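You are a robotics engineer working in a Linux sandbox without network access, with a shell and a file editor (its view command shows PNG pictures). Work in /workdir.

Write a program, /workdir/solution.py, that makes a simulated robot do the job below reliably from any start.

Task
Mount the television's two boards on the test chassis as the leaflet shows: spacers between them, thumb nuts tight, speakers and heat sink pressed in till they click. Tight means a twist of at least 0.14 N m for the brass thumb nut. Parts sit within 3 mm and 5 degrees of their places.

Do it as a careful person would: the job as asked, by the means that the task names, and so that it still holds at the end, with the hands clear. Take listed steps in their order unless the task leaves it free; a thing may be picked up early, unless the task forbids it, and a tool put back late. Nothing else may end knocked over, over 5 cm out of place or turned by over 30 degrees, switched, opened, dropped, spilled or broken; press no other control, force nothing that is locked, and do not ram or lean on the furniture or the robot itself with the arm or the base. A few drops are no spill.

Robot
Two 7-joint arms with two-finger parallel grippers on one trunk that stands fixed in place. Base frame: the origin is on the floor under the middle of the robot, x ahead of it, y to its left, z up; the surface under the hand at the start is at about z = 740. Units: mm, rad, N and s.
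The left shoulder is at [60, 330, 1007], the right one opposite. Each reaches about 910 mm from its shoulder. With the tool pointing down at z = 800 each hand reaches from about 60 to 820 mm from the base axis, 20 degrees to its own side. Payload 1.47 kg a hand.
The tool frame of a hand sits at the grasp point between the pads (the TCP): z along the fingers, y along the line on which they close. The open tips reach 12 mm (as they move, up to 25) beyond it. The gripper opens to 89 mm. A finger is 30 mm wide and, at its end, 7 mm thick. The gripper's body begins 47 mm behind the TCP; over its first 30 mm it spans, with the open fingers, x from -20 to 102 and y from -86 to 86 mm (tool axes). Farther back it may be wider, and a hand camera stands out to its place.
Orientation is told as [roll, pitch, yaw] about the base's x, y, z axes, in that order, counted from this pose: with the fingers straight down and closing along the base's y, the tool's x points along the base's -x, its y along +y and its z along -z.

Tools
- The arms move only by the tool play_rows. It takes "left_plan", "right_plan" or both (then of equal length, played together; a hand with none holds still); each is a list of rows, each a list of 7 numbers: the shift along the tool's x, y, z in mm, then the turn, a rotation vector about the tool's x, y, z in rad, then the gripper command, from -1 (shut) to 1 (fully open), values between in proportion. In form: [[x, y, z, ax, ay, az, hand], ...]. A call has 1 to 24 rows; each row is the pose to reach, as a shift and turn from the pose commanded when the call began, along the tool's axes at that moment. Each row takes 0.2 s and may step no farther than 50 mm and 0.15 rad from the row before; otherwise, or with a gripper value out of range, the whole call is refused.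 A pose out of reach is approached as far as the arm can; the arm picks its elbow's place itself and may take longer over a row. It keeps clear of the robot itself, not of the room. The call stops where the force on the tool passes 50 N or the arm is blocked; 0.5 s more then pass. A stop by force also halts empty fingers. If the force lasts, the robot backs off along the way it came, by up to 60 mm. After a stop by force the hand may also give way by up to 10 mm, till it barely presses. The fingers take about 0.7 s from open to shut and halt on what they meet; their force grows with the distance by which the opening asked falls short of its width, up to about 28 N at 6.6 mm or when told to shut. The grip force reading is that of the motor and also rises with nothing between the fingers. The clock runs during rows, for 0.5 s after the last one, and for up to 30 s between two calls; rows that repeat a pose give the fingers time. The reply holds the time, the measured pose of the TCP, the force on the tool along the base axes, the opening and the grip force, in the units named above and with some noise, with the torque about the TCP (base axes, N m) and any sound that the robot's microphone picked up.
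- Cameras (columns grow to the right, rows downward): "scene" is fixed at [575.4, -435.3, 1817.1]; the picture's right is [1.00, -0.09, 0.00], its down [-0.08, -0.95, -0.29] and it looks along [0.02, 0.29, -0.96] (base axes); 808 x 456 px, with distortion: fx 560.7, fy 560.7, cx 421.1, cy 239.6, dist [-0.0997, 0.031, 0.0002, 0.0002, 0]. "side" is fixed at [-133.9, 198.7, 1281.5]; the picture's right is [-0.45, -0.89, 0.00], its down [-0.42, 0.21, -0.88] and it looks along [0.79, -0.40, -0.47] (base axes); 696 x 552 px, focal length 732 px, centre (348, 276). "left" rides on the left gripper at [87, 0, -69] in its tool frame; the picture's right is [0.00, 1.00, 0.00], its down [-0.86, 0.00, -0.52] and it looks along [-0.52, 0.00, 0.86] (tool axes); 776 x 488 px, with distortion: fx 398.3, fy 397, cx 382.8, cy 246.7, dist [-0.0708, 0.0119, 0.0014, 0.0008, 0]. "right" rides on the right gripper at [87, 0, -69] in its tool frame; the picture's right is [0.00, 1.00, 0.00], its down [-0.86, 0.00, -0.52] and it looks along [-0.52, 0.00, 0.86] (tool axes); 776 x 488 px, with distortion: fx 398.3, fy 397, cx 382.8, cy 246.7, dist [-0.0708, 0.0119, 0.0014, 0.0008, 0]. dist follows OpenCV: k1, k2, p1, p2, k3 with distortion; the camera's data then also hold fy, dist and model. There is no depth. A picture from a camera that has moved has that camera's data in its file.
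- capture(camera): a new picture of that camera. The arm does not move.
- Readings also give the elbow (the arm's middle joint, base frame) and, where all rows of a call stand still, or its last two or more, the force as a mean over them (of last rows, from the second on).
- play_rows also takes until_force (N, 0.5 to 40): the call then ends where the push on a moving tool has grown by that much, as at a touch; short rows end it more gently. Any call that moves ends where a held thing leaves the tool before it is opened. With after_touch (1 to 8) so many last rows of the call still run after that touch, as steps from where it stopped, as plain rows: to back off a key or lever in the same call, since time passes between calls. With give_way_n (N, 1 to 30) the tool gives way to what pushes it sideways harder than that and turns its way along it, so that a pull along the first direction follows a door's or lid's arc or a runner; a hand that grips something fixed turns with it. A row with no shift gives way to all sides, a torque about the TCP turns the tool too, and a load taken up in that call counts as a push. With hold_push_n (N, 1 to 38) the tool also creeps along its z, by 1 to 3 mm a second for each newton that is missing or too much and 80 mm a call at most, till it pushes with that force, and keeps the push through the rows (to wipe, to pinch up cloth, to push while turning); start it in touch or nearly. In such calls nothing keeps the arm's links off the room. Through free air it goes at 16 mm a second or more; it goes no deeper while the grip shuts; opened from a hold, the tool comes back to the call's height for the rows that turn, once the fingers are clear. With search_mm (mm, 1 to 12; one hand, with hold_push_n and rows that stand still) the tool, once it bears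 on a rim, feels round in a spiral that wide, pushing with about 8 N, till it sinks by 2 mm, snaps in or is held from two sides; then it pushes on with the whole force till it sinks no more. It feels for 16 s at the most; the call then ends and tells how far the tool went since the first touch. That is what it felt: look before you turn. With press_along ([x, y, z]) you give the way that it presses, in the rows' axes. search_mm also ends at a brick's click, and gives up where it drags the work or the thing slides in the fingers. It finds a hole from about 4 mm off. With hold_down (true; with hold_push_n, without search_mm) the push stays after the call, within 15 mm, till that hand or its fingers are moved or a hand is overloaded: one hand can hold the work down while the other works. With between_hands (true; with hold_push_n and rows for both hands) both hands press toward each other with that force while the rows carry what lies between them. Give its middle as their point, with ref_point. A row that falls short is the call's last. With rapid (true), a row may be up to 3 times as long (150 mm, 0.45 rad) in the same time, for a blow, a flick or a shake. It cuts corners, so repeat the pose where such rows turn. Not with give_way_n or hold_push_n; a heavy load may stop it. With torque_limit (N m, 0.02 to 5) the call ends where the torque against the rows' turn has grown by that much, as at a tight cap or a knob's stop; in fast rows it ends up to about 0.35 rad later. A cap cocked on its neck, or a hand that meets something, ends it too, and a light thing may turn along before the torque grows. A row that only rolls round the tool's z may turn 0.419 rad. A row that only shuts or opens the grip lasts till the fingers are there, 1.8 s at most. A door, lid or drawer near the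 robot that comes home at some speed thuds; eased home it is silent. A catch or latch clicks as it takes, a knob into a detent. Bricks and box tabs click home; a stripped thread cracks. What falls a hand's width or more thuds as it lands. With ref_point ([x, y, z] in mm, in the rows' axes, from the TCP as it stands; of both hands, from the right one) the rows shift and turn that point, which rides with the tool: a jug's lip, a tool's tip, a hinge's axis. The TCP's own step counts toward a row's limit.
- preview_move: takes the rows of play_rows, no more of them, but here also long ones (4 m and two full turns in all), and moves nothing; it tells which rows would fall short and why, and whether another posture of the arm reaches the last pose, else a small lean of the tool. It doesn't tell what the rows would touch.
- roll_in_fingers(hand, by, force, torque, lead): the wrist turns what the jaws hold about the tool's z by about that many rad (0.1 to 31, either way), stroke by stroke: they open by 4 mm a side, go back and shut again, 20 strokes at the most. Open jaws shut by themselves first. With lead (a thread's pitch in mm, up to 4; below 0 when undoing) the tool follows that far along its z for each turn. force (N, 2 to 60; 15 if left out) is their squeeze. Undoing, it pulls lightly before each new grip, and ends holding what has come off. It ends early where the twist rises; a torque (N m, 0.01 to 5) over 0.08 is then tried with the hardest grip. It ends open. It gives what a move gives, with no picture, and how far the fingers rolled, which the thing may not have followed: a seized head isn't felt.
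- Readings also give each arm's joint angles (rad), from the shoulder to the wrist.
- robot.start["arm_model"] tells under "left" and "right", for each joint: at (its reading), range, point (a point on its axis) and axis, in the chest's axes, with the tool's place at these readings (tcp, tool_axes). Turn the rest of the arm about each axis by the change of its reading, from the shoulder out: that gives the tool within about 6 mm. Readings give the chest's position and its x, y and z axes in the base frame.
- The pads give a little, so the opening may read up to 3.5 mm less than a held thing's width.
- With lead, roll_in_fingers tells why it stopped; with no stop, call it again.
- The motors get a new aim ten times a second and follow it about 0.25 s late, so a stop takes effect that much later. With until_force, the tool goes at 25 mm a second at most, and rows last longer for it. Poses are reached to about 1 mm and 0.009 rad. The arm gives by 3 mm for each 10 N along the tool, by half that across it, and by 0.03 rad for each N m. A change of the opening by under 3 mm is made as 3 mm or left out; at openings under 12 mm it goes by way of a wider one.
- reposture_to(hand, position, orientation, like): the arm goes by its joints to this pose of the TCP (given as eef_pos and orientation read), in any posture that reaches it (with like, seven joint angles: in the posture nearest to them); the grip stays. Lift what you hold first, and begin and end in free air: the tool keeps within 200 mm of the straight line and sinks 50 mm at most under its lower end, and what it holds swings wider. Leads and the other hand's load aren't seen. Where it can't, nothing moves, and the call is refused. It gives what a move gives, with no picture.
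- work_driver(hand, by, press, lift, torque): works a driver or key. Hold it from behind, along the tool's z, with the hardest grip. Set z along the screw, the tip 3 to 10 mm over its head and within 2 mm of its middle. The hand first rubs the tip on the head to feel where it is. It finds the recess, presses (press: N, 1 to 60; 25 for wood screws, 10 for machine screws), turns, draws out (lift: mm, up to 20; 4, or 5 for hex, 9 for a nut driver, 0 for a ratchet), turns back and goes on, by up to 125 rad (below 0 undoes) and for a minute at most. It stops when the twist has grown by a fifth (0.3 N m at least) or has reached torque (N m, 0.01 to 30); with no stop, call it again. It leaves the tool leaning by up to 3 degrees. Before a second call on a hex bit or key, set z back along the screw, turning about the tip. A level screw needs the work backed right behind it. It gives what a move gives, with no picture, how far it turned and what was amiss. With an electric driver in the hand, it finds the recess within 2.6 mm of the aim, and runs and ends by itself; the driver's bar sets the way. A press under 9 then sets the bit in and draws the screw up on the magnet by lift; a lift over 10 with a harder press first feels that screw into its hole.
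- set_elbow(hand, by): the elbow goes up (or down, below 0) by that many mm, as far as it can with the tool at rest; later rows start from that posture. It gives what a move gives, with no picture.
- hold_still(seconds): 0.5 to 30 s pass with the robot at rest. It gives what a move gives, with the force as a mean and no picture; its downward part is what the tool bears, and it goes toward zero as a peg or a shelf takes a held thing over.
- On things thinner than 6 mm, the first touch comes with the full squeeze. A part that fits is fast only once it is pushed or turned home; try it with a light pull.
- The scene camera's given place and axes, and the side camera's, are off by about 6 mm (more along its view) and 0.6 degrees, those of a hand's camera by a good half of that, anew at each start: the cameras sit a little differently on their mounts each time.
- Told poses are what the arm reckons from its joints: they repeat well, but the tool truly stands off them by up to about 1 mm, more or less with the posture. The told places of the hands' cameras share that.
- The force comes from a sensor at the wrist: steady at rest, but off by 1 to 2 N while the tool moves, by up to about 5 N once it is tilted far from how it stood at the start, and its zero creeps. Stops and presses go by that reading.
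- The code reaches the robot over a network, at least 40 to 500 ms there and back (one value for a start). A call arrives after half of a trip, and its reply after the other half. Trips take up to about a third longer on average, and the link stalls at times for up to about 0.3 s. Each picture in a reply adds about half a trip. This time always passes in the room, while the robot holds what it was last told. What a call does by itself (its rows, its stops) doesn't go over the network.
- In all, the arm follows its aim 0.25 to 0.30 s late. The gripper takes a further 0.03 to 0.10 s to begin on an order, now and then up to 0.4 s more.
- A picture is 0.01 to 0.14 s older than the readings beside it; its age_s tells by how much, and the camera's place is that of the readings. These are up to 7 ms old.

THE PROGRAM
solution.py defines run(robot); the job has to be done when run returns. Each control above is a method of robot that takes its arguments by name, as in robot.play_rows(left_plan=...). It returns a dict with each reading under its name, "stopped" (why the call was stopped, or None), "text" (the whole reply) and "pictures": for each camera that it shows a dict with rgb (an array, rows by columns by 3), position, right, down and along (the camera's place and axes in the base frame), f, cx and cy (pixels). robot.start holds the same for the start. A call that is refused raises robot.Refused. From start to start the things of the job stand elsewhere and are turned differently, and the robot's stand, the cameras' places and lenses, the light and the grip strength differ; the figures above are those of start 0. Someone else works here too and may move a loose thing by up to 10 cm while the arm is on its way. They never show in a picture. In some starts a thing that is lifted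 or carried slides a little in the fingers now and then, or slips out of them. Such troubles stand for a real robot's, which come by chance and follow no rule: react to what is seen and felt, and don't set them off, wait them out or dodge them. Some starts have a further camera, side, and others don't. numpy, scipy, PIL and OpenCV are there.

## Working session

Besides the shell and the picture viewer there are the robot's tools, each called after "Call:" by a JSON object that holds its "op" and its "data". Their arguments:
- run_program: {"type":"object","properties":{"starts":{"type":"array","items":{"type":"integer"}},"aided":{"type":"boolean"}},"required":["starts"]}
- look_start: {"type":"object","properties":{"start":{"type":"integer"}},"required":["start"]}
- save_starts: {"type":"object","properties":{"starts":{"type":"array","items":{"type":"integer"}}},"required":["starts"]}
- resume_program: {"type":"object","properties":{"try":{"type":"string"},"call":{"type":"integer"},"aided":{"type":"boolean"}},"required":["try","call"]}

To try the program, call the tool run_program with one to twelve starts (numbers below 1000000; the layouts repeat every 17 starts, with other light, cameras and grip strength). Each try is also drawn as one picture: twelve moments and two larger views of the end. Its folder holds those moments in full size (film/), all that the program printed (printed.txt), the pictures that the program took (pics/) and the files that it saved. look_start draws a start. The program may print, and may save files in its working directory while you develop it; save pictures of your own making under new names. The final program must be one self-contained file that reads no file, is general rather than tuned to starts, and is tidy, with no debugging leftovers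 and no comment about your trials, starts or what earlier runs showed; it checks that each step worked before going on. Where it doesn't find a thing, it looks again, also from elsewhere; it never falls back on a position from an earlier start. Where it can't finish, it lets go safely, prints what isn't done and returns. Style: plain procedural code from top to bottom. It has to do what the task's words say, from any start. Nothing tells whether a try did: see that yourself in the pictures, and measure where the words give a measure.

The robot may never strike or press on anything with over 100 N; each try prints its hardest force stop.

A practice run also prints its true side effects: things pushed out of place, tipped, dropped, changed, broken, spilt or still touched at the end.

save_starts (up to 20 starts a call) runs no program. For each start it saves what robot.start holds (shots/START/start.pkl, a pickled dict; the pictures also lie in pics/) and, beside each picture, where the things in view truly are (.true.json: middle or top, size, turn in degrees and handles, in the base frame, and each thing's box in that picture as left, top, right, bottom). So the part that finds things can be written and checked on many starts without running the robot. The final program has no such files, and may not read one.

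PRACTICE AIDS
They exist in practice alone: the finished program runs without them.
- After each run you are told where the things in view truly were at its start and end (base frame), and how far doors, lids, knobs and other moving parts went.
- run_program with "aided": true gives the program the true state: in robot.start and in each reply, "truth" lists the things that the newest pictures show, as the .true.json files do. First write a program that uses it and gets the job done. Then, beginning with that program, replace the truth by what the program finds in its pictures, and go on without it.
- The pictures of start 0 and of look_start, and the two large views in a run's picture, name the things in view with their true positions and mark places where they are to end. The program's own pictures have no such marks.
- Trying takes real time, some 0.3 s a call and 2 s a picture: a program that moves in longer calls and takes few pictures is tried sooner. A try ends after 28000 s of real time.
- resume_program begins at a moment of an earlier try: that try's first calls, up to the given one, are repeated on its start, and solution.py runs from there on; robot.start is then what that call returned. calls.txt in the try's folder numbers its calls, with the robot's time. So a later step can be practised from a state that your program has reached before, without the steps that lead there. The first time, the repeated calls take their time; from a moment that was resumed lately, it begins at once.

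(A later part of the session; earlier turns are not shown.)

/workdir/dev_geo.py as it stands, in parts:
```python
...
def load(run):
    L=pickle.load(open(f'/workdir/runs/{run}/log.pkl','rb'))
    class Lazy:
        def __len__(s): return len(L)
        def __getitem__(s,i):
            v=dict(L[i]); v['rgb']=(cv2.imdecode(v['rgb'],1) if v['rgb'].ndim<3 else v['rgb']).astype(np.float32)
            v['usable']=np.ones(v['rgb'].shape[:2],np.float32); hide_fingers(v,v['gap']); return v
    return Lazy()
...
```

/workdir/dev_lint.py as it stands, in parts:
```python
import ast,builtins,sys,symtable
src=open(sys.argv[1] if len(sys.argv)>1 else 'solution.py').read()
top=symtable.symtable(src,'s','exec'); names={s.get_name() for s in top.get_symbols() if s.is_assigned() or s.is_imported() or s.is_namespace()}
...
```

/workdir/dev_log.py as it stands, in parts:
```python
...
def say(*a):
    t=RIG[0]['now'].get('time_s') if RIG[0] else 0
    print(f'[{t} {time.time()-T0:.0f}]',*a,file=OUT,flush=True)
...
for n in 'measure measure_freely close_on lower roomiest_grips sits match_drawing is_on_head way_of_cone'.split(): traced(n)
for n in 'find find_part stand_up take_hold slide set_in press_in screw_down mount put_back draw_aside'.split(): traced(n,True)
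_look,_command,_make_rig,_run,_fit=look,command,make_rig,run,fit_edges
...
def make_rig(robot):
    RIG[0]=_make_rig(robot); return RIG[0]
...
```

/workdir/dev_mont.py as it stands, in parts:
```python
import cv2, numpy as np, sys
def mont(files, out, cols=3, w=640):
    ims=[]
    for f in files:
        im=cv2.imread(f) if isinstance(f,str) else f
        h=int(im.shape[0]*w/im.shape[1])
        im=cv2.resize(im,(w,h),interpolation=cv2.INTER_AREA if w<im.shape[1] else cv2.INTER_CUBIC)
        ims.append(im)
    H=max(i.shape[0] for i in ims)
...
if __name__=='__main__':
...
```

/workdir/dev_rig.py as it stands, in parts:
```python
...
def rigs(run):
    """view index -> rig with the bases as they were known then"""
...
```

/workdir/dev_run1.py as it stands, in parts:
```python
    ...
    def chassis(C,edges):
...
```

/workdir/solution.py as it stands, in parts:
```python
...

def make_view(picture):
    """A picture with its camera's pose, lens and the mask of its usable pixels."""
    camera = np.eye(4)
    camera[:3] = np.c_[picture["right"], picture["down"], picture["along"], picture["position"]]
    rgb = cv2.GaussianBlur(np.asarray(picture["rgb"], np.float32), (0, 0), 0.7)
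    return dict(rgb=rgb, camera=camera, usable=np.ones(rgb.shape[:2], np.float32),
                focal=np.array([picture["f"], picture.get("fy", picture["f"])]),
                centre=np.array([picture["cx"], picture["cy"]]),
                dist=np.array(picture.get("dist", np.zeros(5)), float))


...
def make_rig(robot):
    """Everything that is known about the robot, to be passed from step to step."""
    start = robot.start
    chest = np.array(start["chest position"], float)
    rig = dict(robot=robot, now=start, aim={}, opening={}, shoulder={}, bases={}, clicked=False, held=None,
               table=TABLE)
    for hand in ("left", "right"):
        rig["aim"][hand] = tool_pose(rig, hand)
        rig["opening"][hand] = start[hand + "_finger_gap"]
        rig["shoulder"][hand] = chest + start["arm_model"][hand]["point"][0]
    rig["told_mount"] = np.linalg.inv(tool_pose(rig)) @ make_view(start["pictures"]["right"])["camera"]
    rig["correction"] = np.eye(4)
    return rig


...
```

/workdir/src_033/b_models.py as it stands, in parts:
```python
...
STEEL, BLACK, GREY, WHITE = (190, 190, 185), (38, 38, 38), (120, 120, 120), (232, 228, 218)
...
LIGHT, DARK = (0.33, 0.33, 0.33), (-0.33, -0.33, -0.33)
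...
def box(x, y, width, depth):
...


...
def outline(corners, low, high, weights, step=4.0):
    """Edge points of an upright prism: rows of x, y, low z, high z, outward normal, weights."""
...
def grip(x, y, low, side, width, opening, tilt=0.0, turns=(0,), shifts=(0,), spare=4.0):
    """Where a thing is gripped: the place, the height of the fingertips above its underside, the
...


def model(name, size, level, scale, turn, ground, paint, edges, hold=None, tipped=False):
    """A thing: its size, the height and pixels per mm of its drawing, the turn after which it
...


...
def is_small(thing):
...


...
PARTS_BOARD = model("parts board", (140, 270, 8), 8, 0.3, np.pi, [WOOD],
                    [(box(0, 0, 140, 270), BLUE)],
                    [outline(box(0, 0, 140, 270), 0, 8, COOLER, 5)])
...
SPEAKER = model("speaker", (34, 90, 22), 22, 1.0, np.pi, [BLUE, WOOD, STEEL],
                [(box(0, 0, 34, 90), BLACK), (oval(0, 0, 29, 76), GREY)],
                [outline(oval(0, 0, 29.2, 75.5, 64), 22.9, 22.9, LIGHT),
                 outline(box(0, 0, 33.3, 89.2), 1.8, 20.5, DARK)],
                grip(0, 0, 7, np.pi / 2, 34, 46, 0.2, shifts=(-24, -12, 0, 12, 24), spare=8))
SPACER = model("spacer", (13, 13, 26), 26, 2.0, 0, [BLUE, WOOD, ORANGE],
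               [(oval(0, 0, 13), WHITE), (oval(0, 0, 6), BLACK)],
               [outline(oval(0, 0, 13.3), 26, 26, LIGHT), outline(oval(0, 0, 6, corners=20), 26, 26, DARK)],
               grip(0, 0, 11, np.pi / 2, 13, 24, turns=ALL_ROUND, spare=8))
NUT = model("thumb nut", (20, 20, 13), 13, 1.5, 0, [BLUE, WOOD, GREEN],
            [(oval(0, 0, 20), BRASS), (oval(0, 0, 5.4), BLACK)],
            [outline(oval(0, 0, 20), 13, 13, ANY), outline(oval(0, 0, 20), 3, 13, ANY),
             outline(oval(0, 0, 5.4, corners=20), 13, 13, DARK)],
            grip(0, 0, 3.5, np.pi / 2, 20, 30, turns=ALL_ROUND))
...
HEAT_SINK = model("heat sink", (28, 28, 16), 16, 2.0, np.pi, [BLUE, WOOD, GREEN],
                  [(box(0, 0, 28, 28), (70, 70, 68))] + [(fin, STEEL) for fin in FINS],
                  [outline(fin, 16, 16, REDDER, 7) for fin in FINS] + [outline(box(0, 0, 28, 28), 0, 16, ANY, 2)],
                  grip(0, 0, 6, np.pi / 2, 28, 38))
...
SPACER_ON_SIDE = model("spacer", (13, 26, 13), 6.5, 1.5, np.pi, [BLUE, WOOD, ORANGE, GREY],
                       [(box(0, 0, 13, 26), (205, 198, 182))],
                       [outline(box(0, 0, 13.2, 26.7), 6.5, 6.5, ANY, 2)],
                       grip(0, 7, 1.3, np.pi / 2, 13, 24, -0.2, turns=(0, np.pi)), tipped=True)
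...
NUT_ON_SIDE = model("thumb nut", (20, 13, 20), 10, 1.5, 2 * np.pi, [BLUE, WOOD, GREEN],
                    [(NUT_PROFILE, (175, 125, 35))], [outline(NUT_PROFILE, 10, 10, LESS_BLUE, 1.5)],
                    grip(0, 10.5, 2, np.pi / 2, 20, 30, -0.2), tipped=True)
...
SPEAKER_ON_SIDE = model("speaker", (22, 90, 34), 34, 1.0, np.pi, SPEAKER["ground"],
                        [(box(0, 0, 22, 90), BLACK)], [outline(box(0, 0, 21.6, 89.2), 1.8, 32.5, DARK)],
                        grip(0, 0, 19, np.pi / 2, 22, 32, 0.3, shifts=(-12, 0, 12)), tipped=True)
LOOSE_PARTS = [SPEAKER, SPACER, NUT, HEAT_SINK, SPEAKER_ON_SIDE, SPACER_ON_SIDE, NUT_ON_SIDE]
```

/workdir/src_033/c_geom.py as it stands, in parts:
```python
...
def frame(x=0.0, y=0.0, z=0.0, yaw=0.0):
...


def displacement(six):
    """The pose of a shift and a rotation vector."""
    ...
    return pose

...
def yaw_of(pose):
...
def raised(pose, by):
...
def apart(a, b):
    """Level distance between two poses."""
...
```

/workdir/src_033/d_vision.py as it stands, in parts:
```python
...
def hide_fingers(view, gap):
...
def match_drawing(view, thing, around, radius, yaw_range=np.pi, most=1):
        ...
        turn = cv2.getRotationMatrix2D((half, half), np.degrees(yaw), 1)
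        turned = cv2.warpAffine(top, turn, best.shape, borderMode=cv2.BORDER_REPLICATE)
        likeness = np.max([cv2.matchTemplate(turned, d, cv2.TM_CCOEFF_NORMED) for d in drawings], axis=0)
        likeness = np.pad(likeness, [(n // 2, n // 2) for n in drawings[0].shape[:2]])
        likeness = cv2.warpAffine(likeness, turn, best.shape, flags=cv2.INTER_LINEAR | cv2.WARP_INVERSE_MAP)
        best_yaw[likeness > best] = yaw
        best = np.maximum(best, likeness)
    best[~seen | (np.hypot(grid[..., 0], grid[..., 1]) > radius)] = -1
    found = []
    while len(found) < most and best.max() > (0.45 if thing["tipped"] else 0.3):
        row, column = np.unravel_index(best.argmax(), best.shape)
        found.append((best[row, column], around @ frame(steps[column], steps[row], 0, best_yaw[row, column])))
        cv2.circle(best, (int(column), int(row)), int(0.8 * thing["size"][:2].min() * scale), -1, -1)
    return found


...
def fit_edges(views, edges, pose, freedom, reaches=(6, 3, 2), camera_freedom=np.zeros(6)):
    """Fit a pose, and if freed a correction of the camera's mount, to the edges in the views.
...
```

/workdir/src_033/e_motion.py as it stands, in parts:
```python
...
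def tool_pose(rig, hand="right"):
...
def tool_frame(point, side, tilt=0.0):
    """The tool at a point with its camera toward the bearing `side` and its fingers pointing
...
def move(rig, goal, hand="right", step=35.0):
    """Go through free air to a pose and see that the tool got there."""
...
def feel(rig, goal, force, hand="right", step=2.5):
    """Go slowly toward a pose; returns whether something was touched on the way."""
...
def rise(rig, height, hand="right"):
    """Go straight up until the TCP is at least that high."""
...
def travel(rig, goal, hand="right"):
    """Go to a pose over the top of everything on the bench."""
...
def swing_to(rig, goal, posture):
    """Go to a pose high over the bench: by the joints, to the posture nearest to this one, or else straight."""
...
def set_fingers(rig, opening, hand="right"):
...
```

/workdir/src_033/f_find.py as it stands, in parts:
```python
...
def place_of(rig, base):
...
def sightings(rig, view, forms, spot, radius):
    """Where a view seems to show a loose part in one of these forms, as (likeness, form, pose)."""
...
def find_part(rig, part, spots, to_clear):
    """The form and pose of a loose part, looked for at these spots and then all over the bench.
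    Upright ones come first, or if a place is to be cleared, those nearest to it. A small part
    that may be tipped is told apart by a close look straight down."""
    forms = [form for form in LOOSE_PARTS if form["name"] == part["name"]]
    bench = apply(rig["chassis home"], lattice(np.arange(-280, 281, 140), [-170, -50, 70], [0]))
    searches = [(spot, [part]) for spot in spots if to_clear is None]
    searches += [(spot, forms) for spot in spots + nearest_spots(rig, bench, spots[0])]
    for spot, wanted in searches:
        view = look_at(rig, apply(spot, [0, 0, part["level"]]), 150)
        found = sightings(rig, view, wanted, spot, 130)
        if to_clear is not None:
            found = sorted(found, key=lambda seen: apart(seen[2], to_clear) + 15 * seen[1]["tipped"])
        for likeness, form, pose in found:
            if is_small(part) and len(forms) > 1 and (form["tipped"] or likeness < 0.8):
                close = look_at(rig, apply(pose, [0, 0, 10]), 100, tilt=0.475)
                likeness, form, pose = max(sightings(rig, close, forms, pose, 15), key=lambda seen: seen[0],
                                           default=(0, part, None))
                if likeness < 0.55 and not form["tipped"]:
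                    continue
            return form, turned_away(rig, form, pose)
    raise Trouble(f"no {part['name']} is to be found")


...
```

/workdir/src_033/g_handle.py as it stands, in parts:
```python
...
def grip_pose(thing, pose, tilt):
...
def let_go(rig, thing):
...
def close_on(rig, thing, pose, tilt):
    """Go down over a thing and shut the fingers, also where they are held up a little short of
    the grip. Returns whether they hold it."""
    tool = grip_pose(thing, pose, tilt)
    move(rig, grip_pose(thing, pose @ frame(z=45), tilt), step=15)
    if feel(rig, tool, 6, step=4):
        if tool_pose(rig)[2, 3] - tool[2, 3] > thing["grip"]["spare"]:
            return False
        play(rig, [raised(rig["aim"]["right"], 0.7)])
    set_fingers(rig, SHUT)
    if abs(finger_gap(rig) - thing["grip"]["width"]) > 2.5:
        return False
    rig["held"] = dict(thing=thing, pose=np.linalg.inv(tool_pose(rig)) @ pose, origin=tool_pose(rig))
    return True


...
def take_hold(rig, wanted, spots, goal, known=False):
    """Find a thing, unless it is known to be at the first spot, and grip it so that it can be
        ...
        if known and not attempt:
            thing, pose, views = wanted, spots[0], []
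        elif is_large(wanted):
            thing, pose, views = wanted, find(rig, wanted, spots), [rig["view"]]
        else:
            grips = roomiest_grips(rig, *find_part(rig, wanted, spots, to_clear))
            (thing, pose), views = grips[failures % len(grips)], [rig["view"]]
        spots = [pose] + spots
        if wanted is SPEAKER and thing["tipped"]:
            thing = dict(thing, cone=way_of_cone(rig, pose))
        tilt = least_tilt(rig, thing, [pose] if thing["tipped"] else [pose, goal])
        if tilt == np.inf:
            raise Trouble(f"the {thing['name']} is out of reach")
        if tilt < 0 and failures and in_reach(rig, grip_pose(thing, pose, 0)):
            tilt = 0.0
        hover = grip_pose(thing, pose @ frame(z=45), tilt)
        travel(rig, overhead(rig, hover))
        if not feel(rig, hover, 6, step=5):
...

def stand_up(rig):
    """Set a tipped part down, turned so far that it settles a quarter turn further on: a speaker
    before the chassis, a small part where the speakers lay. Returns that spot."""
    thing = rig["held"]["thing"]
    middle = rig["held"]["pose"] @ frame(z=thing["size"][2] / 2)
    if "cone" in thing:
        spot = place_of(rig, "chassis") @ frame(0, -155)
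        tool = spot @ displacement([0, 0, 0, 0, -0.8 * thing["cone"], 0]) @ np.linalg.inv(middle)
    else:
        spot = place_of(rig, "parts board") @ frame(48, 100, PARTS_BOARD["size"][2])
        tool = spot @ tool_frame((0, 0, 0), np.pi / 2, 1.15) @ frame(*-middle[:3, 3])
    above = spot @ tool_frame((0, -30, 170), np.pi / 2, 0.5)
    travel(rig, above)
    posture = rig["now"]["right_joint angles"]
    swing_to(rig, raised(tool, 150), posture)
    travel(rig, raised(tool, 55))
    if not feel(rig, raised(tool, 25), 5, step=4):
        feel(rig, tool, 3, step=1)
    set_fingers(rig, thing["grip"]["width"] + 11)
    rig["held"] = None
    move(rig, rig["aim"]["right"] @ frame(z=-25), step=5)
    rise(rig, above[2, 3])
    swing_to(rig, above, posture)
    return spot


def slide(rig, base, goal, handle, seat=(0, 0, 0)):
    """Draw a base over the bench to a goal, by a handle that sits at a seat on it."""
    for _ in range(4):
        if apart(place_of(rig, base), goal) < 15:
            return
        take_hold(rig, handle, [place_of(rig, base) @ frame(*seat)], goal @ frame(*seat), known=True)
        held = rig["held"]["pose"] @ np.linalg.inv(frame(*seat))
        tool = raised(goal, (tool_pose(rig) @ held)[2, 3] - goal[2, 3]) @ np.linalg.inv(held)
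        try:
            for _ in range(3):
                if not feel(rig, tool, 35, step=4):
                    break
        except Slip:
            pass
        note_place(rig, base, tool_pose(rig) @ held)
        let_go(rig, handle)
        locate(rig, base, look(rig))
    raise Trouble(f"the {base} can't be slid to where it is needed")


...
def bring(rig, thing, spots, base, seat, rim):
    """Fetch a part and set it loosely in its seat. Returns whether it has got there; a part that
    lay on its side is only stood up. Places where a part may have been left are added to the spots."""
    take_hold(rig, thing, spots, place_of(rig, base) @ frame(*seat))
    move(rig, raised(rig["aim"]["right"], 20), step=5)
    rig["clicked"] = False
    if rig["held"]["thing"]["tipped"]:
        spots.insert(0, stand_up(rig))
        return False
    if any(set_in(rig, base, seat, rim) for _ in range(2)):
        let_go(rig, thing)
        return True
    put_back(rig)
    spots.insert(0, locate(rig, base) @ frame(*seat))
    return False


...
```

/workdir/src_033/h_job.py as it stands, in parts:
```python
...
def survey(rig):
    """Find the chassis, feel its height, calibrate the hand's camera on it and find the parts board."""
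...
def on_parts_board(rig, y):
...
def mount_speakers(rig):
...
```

View /workdir/v/a.png

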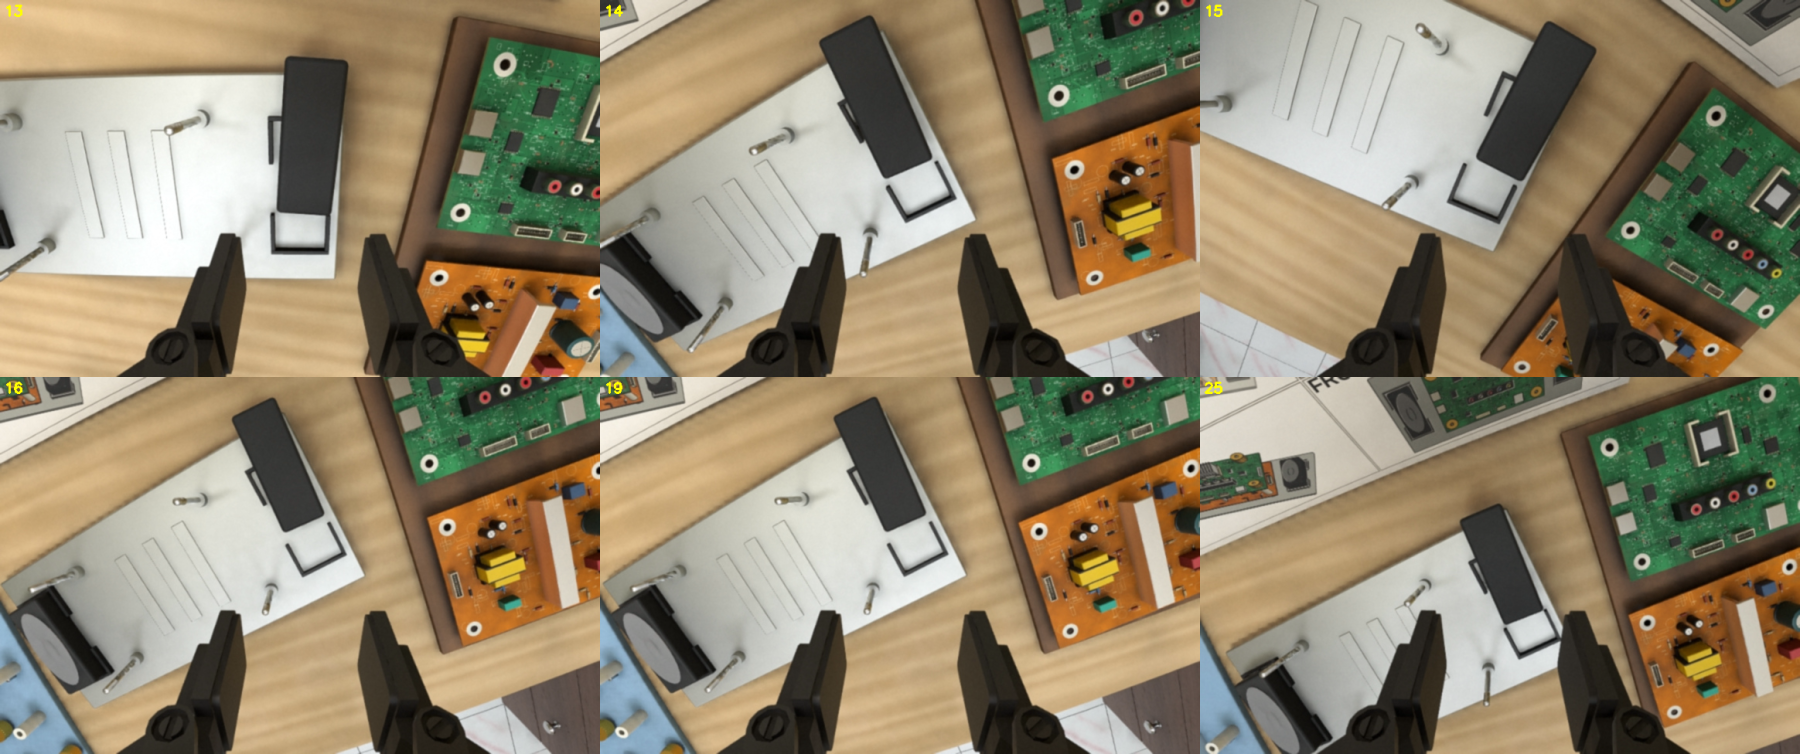

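```bash
cd /workdir && python3 - <<'E'
import pickle,numpy as np,cv2,json,glob,runpy
S=runpy.run_path('solution.py')
ims=[]
for n in (12,8,4,0):
    s=pickle.load(open(f'shots/{n}/start.pkl','rb'))
    v=S['make_view'](s['pictures']['scene'])
    xs=np.arange(1100,150,-1.5); ys=np.arange(450,-750,-1.5)
    g=np.dstack([*np.meshgrid(xs,ys,indexing='ij'),np.full((len(xs),len(ys)),740.)])
    im=S['sample'](v['rgb'],S['project'](v,g)).clip(0,255).astype(np.uint8).copy()
    for x in range(200,1100,100): cv2.putText(im,str(x),(0,int((1100-x)/1.5)),0,.4,(255,0,0)); cv2.line(im,(25,int((1100-x)/1.5)),(40,int((1100-x)/1.5)),(255,0,0))
    cv2.circle(im,(int((450+330)/1.5),int((1100-60)/1.5)),int(560/1.5),(0,0,255))
    ims.append(im)
cv2.imwrite('v/a.png',np.vstack([np.hstack(ims[:2]),np.hstack(ims[2:])])[...,::-1])
E
```

```text
(no output)
```

View /workdir/v/a.png

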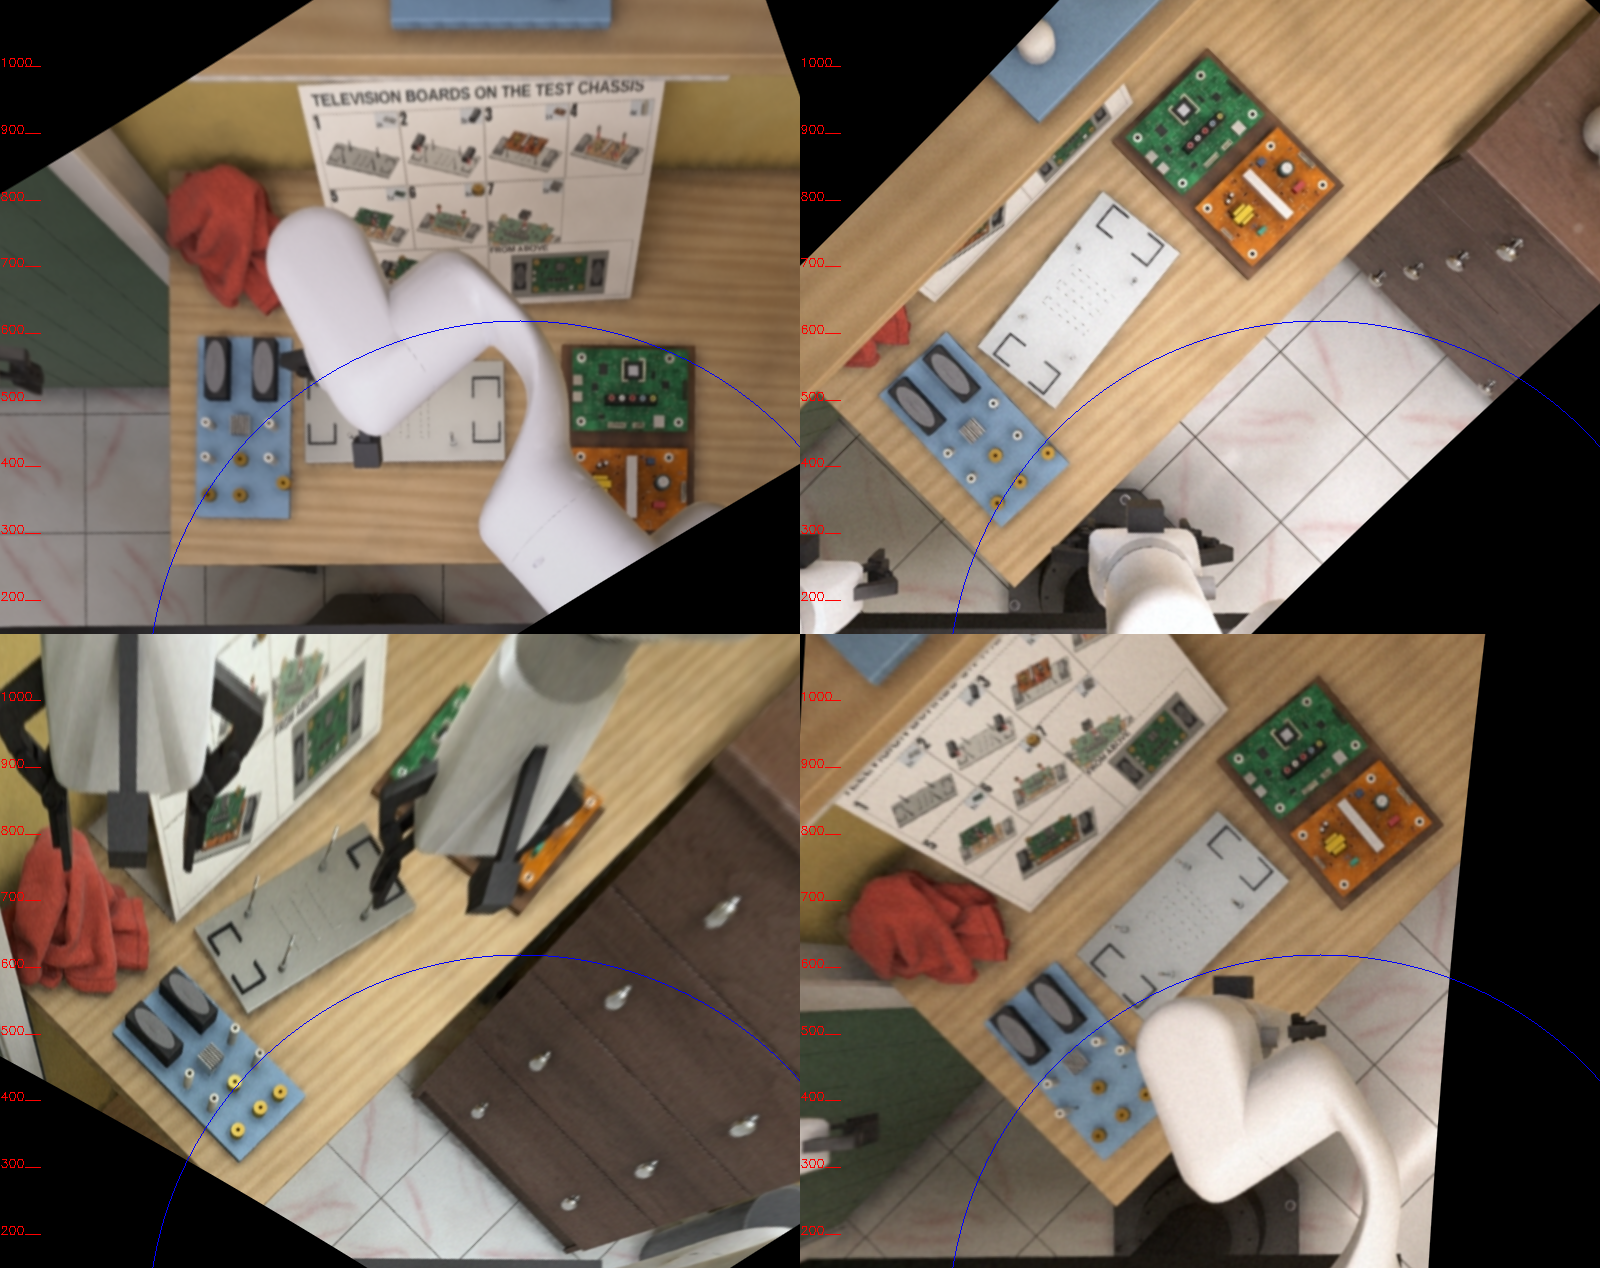

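```bash
cd /workdir && cat dev_rig.py && python3 - <<'E'
def sub(f,a,b,n=1):
    s=open(f).read(); assert s.count(a)>=1,(f,a); s=s.replace(a,b) if n==0 else s.replace(a,b,n); open(f,'w').write(s)
b='src/b_models.py'
sub(b,'''LOOSE_PARTS = [SPEAKER, SPACER, NUT, HEAT_SINK, SPEAKER_ON_SIDE, SPACER_ON_SIDE, NUT_ON_SIDE]''',
'''SPEAKER_ON_HEAD = model("speaker", (34, 90, 22), 22, 1.0, np.pi, SPEAKER["ground"],
                        [(box(0, 0, 34, 90), BLACK)], [outline(box(0, 0, 33.3, 89.2), 2.5, 21.2, DARK)],
                        SPEAKER["grip"], tipped=True)
SPEAKER_ON_END = dict(SPEAKER_ON_HEAD, size=np.array([34.0, 22, 90]), grip=grip(0, 5, 70, np.pi / 2, 34, 46))
LOOSE_PARTS = [SPEAKER, SPACER, NUT, HEAT_SINK, SPEAKER_ON_SIDE, SPEAKER_ON_HEAD, SPACER_ON_SIDE, NUT_ON_SIDE]''')
E
./build.sh dev_log.py; grep -n "INJECT\|left the tool" runs/031_start{57,74,67,75,63,70,64}/trace.txt | cut -c1-110;  grep -h "find_part  speaker.*->" runs/031_start{57,74,67,75}/trace.txt | sed 's/\[<.*>\] ->/->/' | cut -c1-110 | head -50
```

```text
from dev_crop import *
KIND={'speaker':SPEAKER,'supply board':SUPPLY,'spacer':SPACER,'signal board':SIGNAL,'thumb nut':NUT}
def pose_of(s):
    return P(*[float(x) for x in s.replace('d','').split()])
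def rigs(run):
    """view index -> rig with the bases as they were known then"""
    out={}; ch=pb=rest=None; model=CHASSIS
    for l in open(f'/workdir/runs/{run}/trace.txt'):
        m=re.search(r'measure view\d+ chassis <.*> -> <(.*)>',l)
        if m: ch=pose_of(m[1])
        m=re.search(r'find  parts board .* -> <(.*)>',l)
        if m: pb=pose_of(m[1])
        m=re.search(r'mount  (.*?)(\+0)? \[.* chassis \[(.*?)\].*-> None',l)
        if m: model=with_part(model,KIND[m[1]],tuple(float(x) for x in m[3].split()))
        m=re.search(r'view(\d+)',l)
        if m and pb is not None and int(m[1]) not in out:
            z=ch[2,3]
            out[int(m[1])]=dict(table=z,bases={'chassis':(model,ch),'parts board':(PARTS_BOARD,frame(*pb[:2,3],z,yaw_of(pb)))})
    return out
built
runs/031_start57/trace.txt:34:[64.0 106] INJECT speaker <594.6 64.9 867.0 49.4d>
runs/031_start74/trace.txt:57:[103.9 174]       cmd play_rows {} [624.2, 31.6, 820.4] [0.0, 0.1, -0.1] 20.8 ['
runs/031_start74/trace.txt:85:[146.9 251] INJECT speaker <775.3 -92.8 865.2 56.9d>
runs/031_start67/trace.txt:34:[72.2 108] INJECT speaker <612.5 -13.7 865.2 41.7d>
runs/031_start75/trace.txt:84:[152.7 271] INJECT speaker <566.8 100.7 864.9 42.9d>
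runs/031_start75/trace.txt:389:[535.8 908] INJECT spacer <618.8 -33.2 863.8 50.4d>
runs/031_start63/trace.txt:129:[204.8 353] INJECT supply board <439.9 -252.1 864.8 0.4d>
runs/031_start70/trace.txt:87:[134.9 248] INJECT speaker <533.2 127.4 864.9 42.6d>
runs/031_start64/trace.txt:403:[481.5 883] INJECT spacer <608.2 -42.9 864.4 53.4d>
[39.5 64]   find_part  speaker+0 -> [speaker+0 <516.5 178.5 749.0 -44.2d>]
[76.0 141]   find_part  speaker+0 -> [speaker+0 <590.9 127.6 749.0 0.3d>]
[145.5 283]   find_part  speaker+0 -> [speaker+0 <590.2 128.2 749.0 0.9d>]
[209.0 410]   find_part  speaker+0 -> [speaker+0 <589.2 127.8 749.0 1.5d>]
[271.9 536]   find_part  speaker+0 -> [speaker+0 <588.5 128.0 749.0 2.4d>]
[331.7 637]   find_part  speaker+0 -> [speaker+0 <587.5 127.7 749.0 3.1d>]
[391.4 740]   find_part  speaker+0 -> [speaker+0 <586.9 128.1 749.0 3.6d>]
[454.4 836]   find_part  speaker+0 -> [speaker+0 <586.9 128.0 749.0 4.4d>]
[43.0 70]   find_part  speaker+0 -> [speaker+0 <516.6 179.8 748.5 -44.7d>]
[110.7 196]   find_part  speaker+0 -> [speaker+0 <585.7 135.5 748.5 3.2d>]
[247.1 521]   find_part  speaker+0 -> [speaker~+0 <782.4 -76.7 748.0 -139.0d>]
[325.7 654]   find_part  speaker+0 -> [speaker~+0 <784.6 35.3 761.0 40.9d>]
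[46.4 64]   find_part  speaker+0 -> [speaker+0 <518.8 101.9 748.0 -46.4d>]
[84.5 133]   find_part  speaker+0 -> [speaker+0 <565.5 36.3 748.0 -99.0d>]
[156.9 279]   find_part  speaker+0 -> [speaker+0 <565.7 36.6 748.0 -98.8d>]
[226.4 397]   find_part  speaker+0 -> [speaker+0 <565.9 37.6 748.0 -98.7d>]
[297.3 524]   find_part  speaker+0 -> [speaker+0 <566.5 38.6 748.0 -98.9d>]
[366.6 638]   find_part  speaker+0 -> [speaker+0 <566.5 39.1 748.0 -98.9d>]
[434.0 736]   find_part  speaker+0 -> [speaker+0 <566.6 40.3 748.0 -99.0d>]
[500.6 841]   find_part  speaker+0 -> [speaker+0 <566.0 41.2 748.0 -99.3d>]
[47.8 69]   find_part  speaker+0 -> [speaker+0 <482.7 213.1 748.2 -44.9d>]
[113.5 190]   find_part  speaker+0 -> [speaker+0 <532.3 164.0 748.2 -44.9d>]
[190.9 378]   find_part  speaker+0 -> [speaker~+0 <544.5 159.4 748.2 -83.3d>]
[263.6 489]   find_part  speaker+0 -> [speaker+0 <517.9 180.7 748.2 -51.0d>]
```

```bash
cd /workdir && cat dev_crop.py dev_geo.py | head -70; cat > dev_t5.py <<'E'
from dev_rig import *
import sys
forms=[f for f in LOOSE_PARTS if f['name']=='speaker']; N={id(SPEAKER):'up',id(SPEAKER_ON_SIDE):'side',id(SPEAKER_ON_HEAD):'head'}
def test(run,views):
    R=rigs(run); L=load(run)
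    for i in views:
        v=dict(L[i]); v['usable']=np.ones(v['rgb'].shape[:2],np.float32); hide_fingers(v,v['gap'])
        rig=R[i] if i in R else R[max(k for k in R if k<i)]
        t=v['tool']; p=t[:3,3]+t[:3,2]*(rig['table']+25-t[2,3])/t[2,2]
        spot=frame(*p[:2],rig['table']+8)
        out=[]
        for l,f,pose in sightings(rig,v,forms,spot,130):
            _,_,share,n=fit_edges([v],f['edges'],pose,[.1,.1,0,0,0,0],(2,))
            out.append(f"{N[id(f)]} l{l:.2f} s{share:.2f} {pose[:3,3].round()} {np.degrees(yaw_of(pose)):.0f} lean{np.degrees(np.arccos(pose[2,2])):.0f}")
        print(run,i,p[:2].round(),' | '.join(out),flush=True)
for a in sys.argv[1:]:
    run,vs=a.split(':'); test(run,[int(x) for x in vs.split(',')])
E
(python3 dev_t5.py 033_start110:13,14,15,16,18,20,21,22,23,24,25 > /tmp/o1 2>&1 &); python3 dev_t5.py 031_start57:8,11 031_start74:16,18,20 031_start67:8,11 032_start57:8,9 032_start69:8 032_start63:8 032_start61:8; sleep 20; cat /tmp/o1
```

```text
from dev_geo import *
import re,ast
def shots(pref='025'):
    out=[]
    for d in sorted(glob.glob(f'/workdir/runs/{pref}*')):
        for l in open(d+'/trace.txt'):
            m=re.search(r"SHOT (\d) (\w+) (\d+) (\d+) (\d+) (\{.*\})",l)
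            if m: out.append((d.split('/')[-1],m[2],[int(m[i]) for i in (3,4,5)],ast.literal_eval(m[6])))
    return out
def crop(v,c,r=60,z=3,im=None):
    p=project(v,np.array([c],float))[0]
    im=overlay(v) if im is None else im
    return cv2.resize(cv2.getRectSubPix(im,(2*r,2*r),tuple(map(float,p))),None,fx=z,fy=z,interpolation=cv2.INTER_CUBIC)
if __name__=='__main__':
    S=[s for s in shots() if s[1]==sys.argv[1]]; ims=[]; C={}
    for run,k,ids,t in S[int(sys.argv[2]):int(sys.argv[3])]:
        L=C.setdefault(run,None) or load(run); C[run]=L
        for i in ids:
            im=crop(L[i],t['centre'],40,2.4); cv2.putText(im,f"{run[-2:]} {i} t{t['tilt']}",(3,14),0,.45,(0,255,255),1); ims.append(im)
    mont(ims,'/workdir/v/a.png',9,192)
import pickle,glob,sys,time
exec(''.join(open(f).read() for f in sorted(glob.glob('/workdir/src/[a-z]_*.py'))))
import devlib
from dev_mont import mont
np.set_printoptions(precision=2,suppress=True,linewidth=200)
def load(run):
    L=pickle.load(open(f'/workdir/runs/{run}/log.pkl','rb'))
    class Lazy:
        def __len__(s): return len(L)
        def __getitem__(s,i):
            v=dict(L[i]); v['rgb']=(cv2.imdecode(v['rgb'],1) if v['rgb'].ndim<3 else v['rgb']).astype(np.float32)
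            v['usable']=np.ones(v['rgb'].shape[:2],np.float32); hide_fingers(v,v['gap']); return v
    return Lazy()
def P(x,y,z,d=0): return frame(x,y,z,np.radians(d))
def overlay(v,edges=None,pose=None,cam=None,reach=2):
    im=v['rgb'][...,::-1].copy()
    if edges is not None: im[v['usable']<1]=im[v['usable']<1]*0.7+[60,0,0]
    im=np.clip(im,0,255).astype(np.uint8)
    if edges is not None:
        pts,px,ac,f=find_edges(v,edges,pose,v['camera'] if cam is None else cam,reach)
        pp=project(v,apply(pose,pts),cam)
        for a,b,ok in zip(pp,px,f):
            cv2.circle(im,tuple((a*16).astype(int)),16,(0,255,0) if ok and np.linalg.norm(a-b)<1.3 else (0,0,255),-1,cv2.LINE_AA,4)
    cv2.putText(im,str(v.get('n','')),(5,20),0,.6,(0,255,255),2)
    return im
if __name__=='__main__':
    L=load(sys.argv[1]); ids=[int(a) for a in sys.argv[2:]]
    mont([overlay(L[i]) for i in ids],'/workdir/v/a.png',2 if len(ids)<5 else 3,776 if len(ids)<5 else 600)
031_start57 8 [607.  82.] up l0.56 s0.89 [590. 128. 746.] 0 lean0 | side l0.59 s0.91 [616.  40. 746.] -69 lean15
031_start57 11 [596.  68.] up l0.67 s1.00 [591. 128. 746.] 0 lean0 | side l0.64 s0.80 [616.  47. 777.] -69 lean11 | head l0.75 s0.85 [619.  38. 747.] -68 lean0
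031_start74 16 [775. -90.] side l0.45 s0.67 [782.  45. 739.] 43 lean13 | head l0.93 s0.92 [778. -74. 750.] 38 lean0 | head l0.46 s0.26 [846. -31. 738.] 48 lean49
031_start74 18 [776. -93.] side l0.69 s0.81 [786. -73. 776.] 40 lean20 | head l0.94 s0.93 [777. -74. 750.] 37 lean0 | head l0.46 s0.24 [848. -34. 730.] 55 lean43
031_start74 20 [ 796. -173.] head l0.86 s1.00 [777. -74. 750.] 38 lean0
031_start67 8 [628.  -1.] up l0.67 s1.00 [566.  36. 748.] 81 lean1
031_start67 11 [614. -14.] up l0.76 s1.00 [565.  36. 748.] 81 leannan | side l0.75 s0.91 [623. -29. 754.] -81 lean4 | side l0.46 s0.70 [611. -32. 743.] -79 lean14
032_start57 8 [595.  96.] up l0.63 s0.99 [583. 137. 746.] -3 leannan | side l0.74 s0.89 [611.  78. 738.] -40 lean0 | side l0.46 s0.80 [621.  89. 738.] -40 lean0
032_start57 9 [531. 140.] 
032_start69 8 [557.  93.] up l0.74 s0.99 [517. 142. 751.] -47 lean0 | up l0.41 s0.86 [630. 146. 752.] -44 lean0
032_start63 8 [459. -63.] up l0.86 s0.76 [491. -83. 751.] 19 leannan | head l0.58 s0.92 [492. -83. 751.] 18 leannan
032_start61 8 [515. 178.] up l0.59 s0.84 [569. 122. 745.] -42 lean0 | up l0.47 s0.71 [544. 146. 745.] -42 lean0
033_start110 13 [761. -23.] head l0.73 s1.00 [777. -11. 756.] -43 lean2
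033_start110 14 [747. -38.] head l0.75 s0.95 [776. -10. 755.] -43 lean3
033_start110 15 [748. -40.] head l0.76 s1.00 [776. -10. 755.] -43 lean1
033_start110 16 [751. -38.] side l0.47 s0.87 [ 733. -177.  737.] -46 lean16 | head l0.79 s1.00 [777. -11. 756.] -43 lean2
033_start110 18 [ 728. -176.] 
033_start110 20 [515. 247.] 
033_start110 21 [ 656. -180.] 
033_start110 22 [735. -86.] head l0.72 s0.92 [777. -10. 750.] -42 lean0
033_start110 23 [ 765. -267.] 
033_start110 24 [ 841. -174.] 
033_start110 25 [811.   8.] side l0.48 s0.83 [863. 123. 731.] -34 lean11 | head l0.76 s1.00 [777.  -9. 757.] -43 lean1/workdir/dev_t5.py:14: RuntimeWarning: invalid value encountered in arccos
  out.append(f"{N[id(f)]} l{l:.2f} s{share:.2f} {pose[:3,3].round()} {np.degrees(yaw_of(pose)):.0f} lean{np.degrees(np.arccos(pose[2,2])):.0f}")
```

```bash
cd /workdir && python3 - <<'E'
def sub(f,a,b,n=1):
    s=open(f).read(); assert s.count(a)>=1,(f,a); s=s.replace(a,b) if n==0 else s.replace(a,b,n); open(f,'w').write(s)
sub('src/d_vision.py','''    found = []
    while len(found) < most and best.max() > (0.45 if thing["tipped"] else 0.3):
''','''    found, least = [], 0.3 if not thing["tipped"] else 0.45 if is_small(thing) else 0.55
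    while len(found) < most and best.max() > least:
''')
sub('src/f_find.py','apart(seen[2], to_clear) + 15 * seen[1]["tipped"])','apart(seen[2], to_clear) - 150 * seen[0])')
g='src/g_handle.py'
s=open(g).read()
a=s.index('def stand_up(rig):'); b=s.index('def slide(')
s=s[:a]+'''def set_down(rig, spot, turn):
    """Set the held part down at a spot, turned by a rotation vector, and let it settle."""
    thing = rig["held"]["thing"]
    middle = rig["held"]["pose"] @ frame(z=thing["size"][2] / 2)
    tool = spot @ displacement([0, 0, 0, *turn]) @ np.linalg.inv(middle)
    above = spot @ tool_frame((0, -30, 170), np.pi / 2, 0.5)
    travel(rig, above)
    posture = rig["now"]["right_joint angles"]
    swing_to(rig, raised(tool, 150), posture)
    travel(rig, raised(tool, 60))
    if not feel(rig, raised(tool, 25), 5, step=3):
        feel(rig, tool, 3, step=1)
    set_fingers(rig, thing["grip"]["width"] + 11)
    rig["held"] = None
    move(rig, rig["aim"]["right"] @ frame(z=-25), step=5)
    rise(rig, above[2, 3])
    swing_to(rig, above, posture)


def stand_up(rig):
    """Turn a tipped part upright: a small one where the speakers lay, a speaker before the chassis.
    One that is upside down goes by way of its end. Returns the spot where the part is left."""
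    thing = rig["held"]["thing"]
    if is_small(thing):
        spot = place_of(rig, "parts board") @ frame(48, 100, PARTS_BOARD["size"][2])
        set_down(rig, spot, (1.15 - rig["held"]["tilt"], 0, 0))
        return spot
    spot = place_of(rig, "chassis") @ frame(-30, -145)
    set_down(rig, spot, (0, -0.8 * thing.get("cone", 0), 0))
    if "cone" not in thing:
        for form, turn in ((SPEAKER_ON_HEAD, np.pi / 2), (SPEAKER_ON_END, 1.4)):
            travel(rig, grip_pose(form, spot @ frame(z=45), -0.3))
            if not close_on(rig, form, spot, -0.3):
                let_go(rig, form)
                break
            set_down(rig, spot, (turn, 0, 0))
    return spot


'''+s[b:]
open(g,'w').write(s)
sub(g,'''    rig["held"] = dict(thing=thing, pose=np.linalg.inv(tool_pose(rig)) @ pose, origin=tool_pose(rig))''','''    rig["held"] = dict(thing=thing, pose=np.linalg.inv(tool_pose(rig)) @ pose, origin=tool_pose(rig), tilt=tilt)''')
sub(g,'''        if wanted is SPEAKER and thing["tipped"]:
''','''        if wanted is SPEAKER and thing["size"][2] > thing["size"][0]:
''')
sub(g,'''    lay on its side is only stood up.''','''    was tipped is only stood up.''')
E
cat > dev_x4.py <<'E'

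# ---- speakers only, with forced flips
def _run(robot):
    rig=make_rig(robot); survey(rig)
    rng=np.random.default_rng(int(np.asarray(robot.start['pictures']['right']['rgb']).sum())+SEED)
    try:
        sp=on_parts_board(rig,70)[0]
        take_hold(rig,SPEAKER,[sp],sp)
        move(rig,raised(rig['aim']['right'],45),step=10)
        # turn it upside down by two quarter turns
        spot=place_of(rig,'chassis')@frame(-30,-145)
        set_down(rig,spot,(0,0,0))
        for form,turn in ((dict(SPEAKER_ON_HEAD),np.pi/2),(SPEAKER_ON_END,1.4)):
            travel(rig,grip_pose(form,spot@frame(z=45),-.3)); assert close_on(rig,form,spot,-.3); set_down(rig,spot,(turn,0,0))
        say('INJECT flipped')
        take_hold(rig,SPEAKER,[spot,sp],spot); move(rig,raised(rig['aim']['right'],45),step=10)
        p=place_of(rig,'chassis')@frame(rng.choice([-122,122])+rng.uniform(-20,20),rng.uniform(-30,40),15+rng.uniform(3,10),rng.uniform(-.6,.6))
        t=p@np.linalg.inv(rig['held']['pose']); travel(rig,raised(t,40)); feel(rig,t,5,step=4); let_go(rig,SPEAKER)
        say('INJECT placed')
        global bring
        b=bring; first=[1]
        def bring(rig,thing,spots,*a):
            if first: first.pop(); spots.insert(0,frame(*p[:2,3],748))
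            return b(rig,thing,spots,*a)
        mount_speakers(rig); print('speakers done')
    except (Trouble,robot.Refused) as e:
        print('TROUBLE',e); rig['held']=None; rise(rig,865)
SEED=0
E
sed -i 's/put_back draw_aside/put_back draw_aside set_down/' dev_log.py; ./build.sh dev_log.py dev_x4.py
```

```text
built
```

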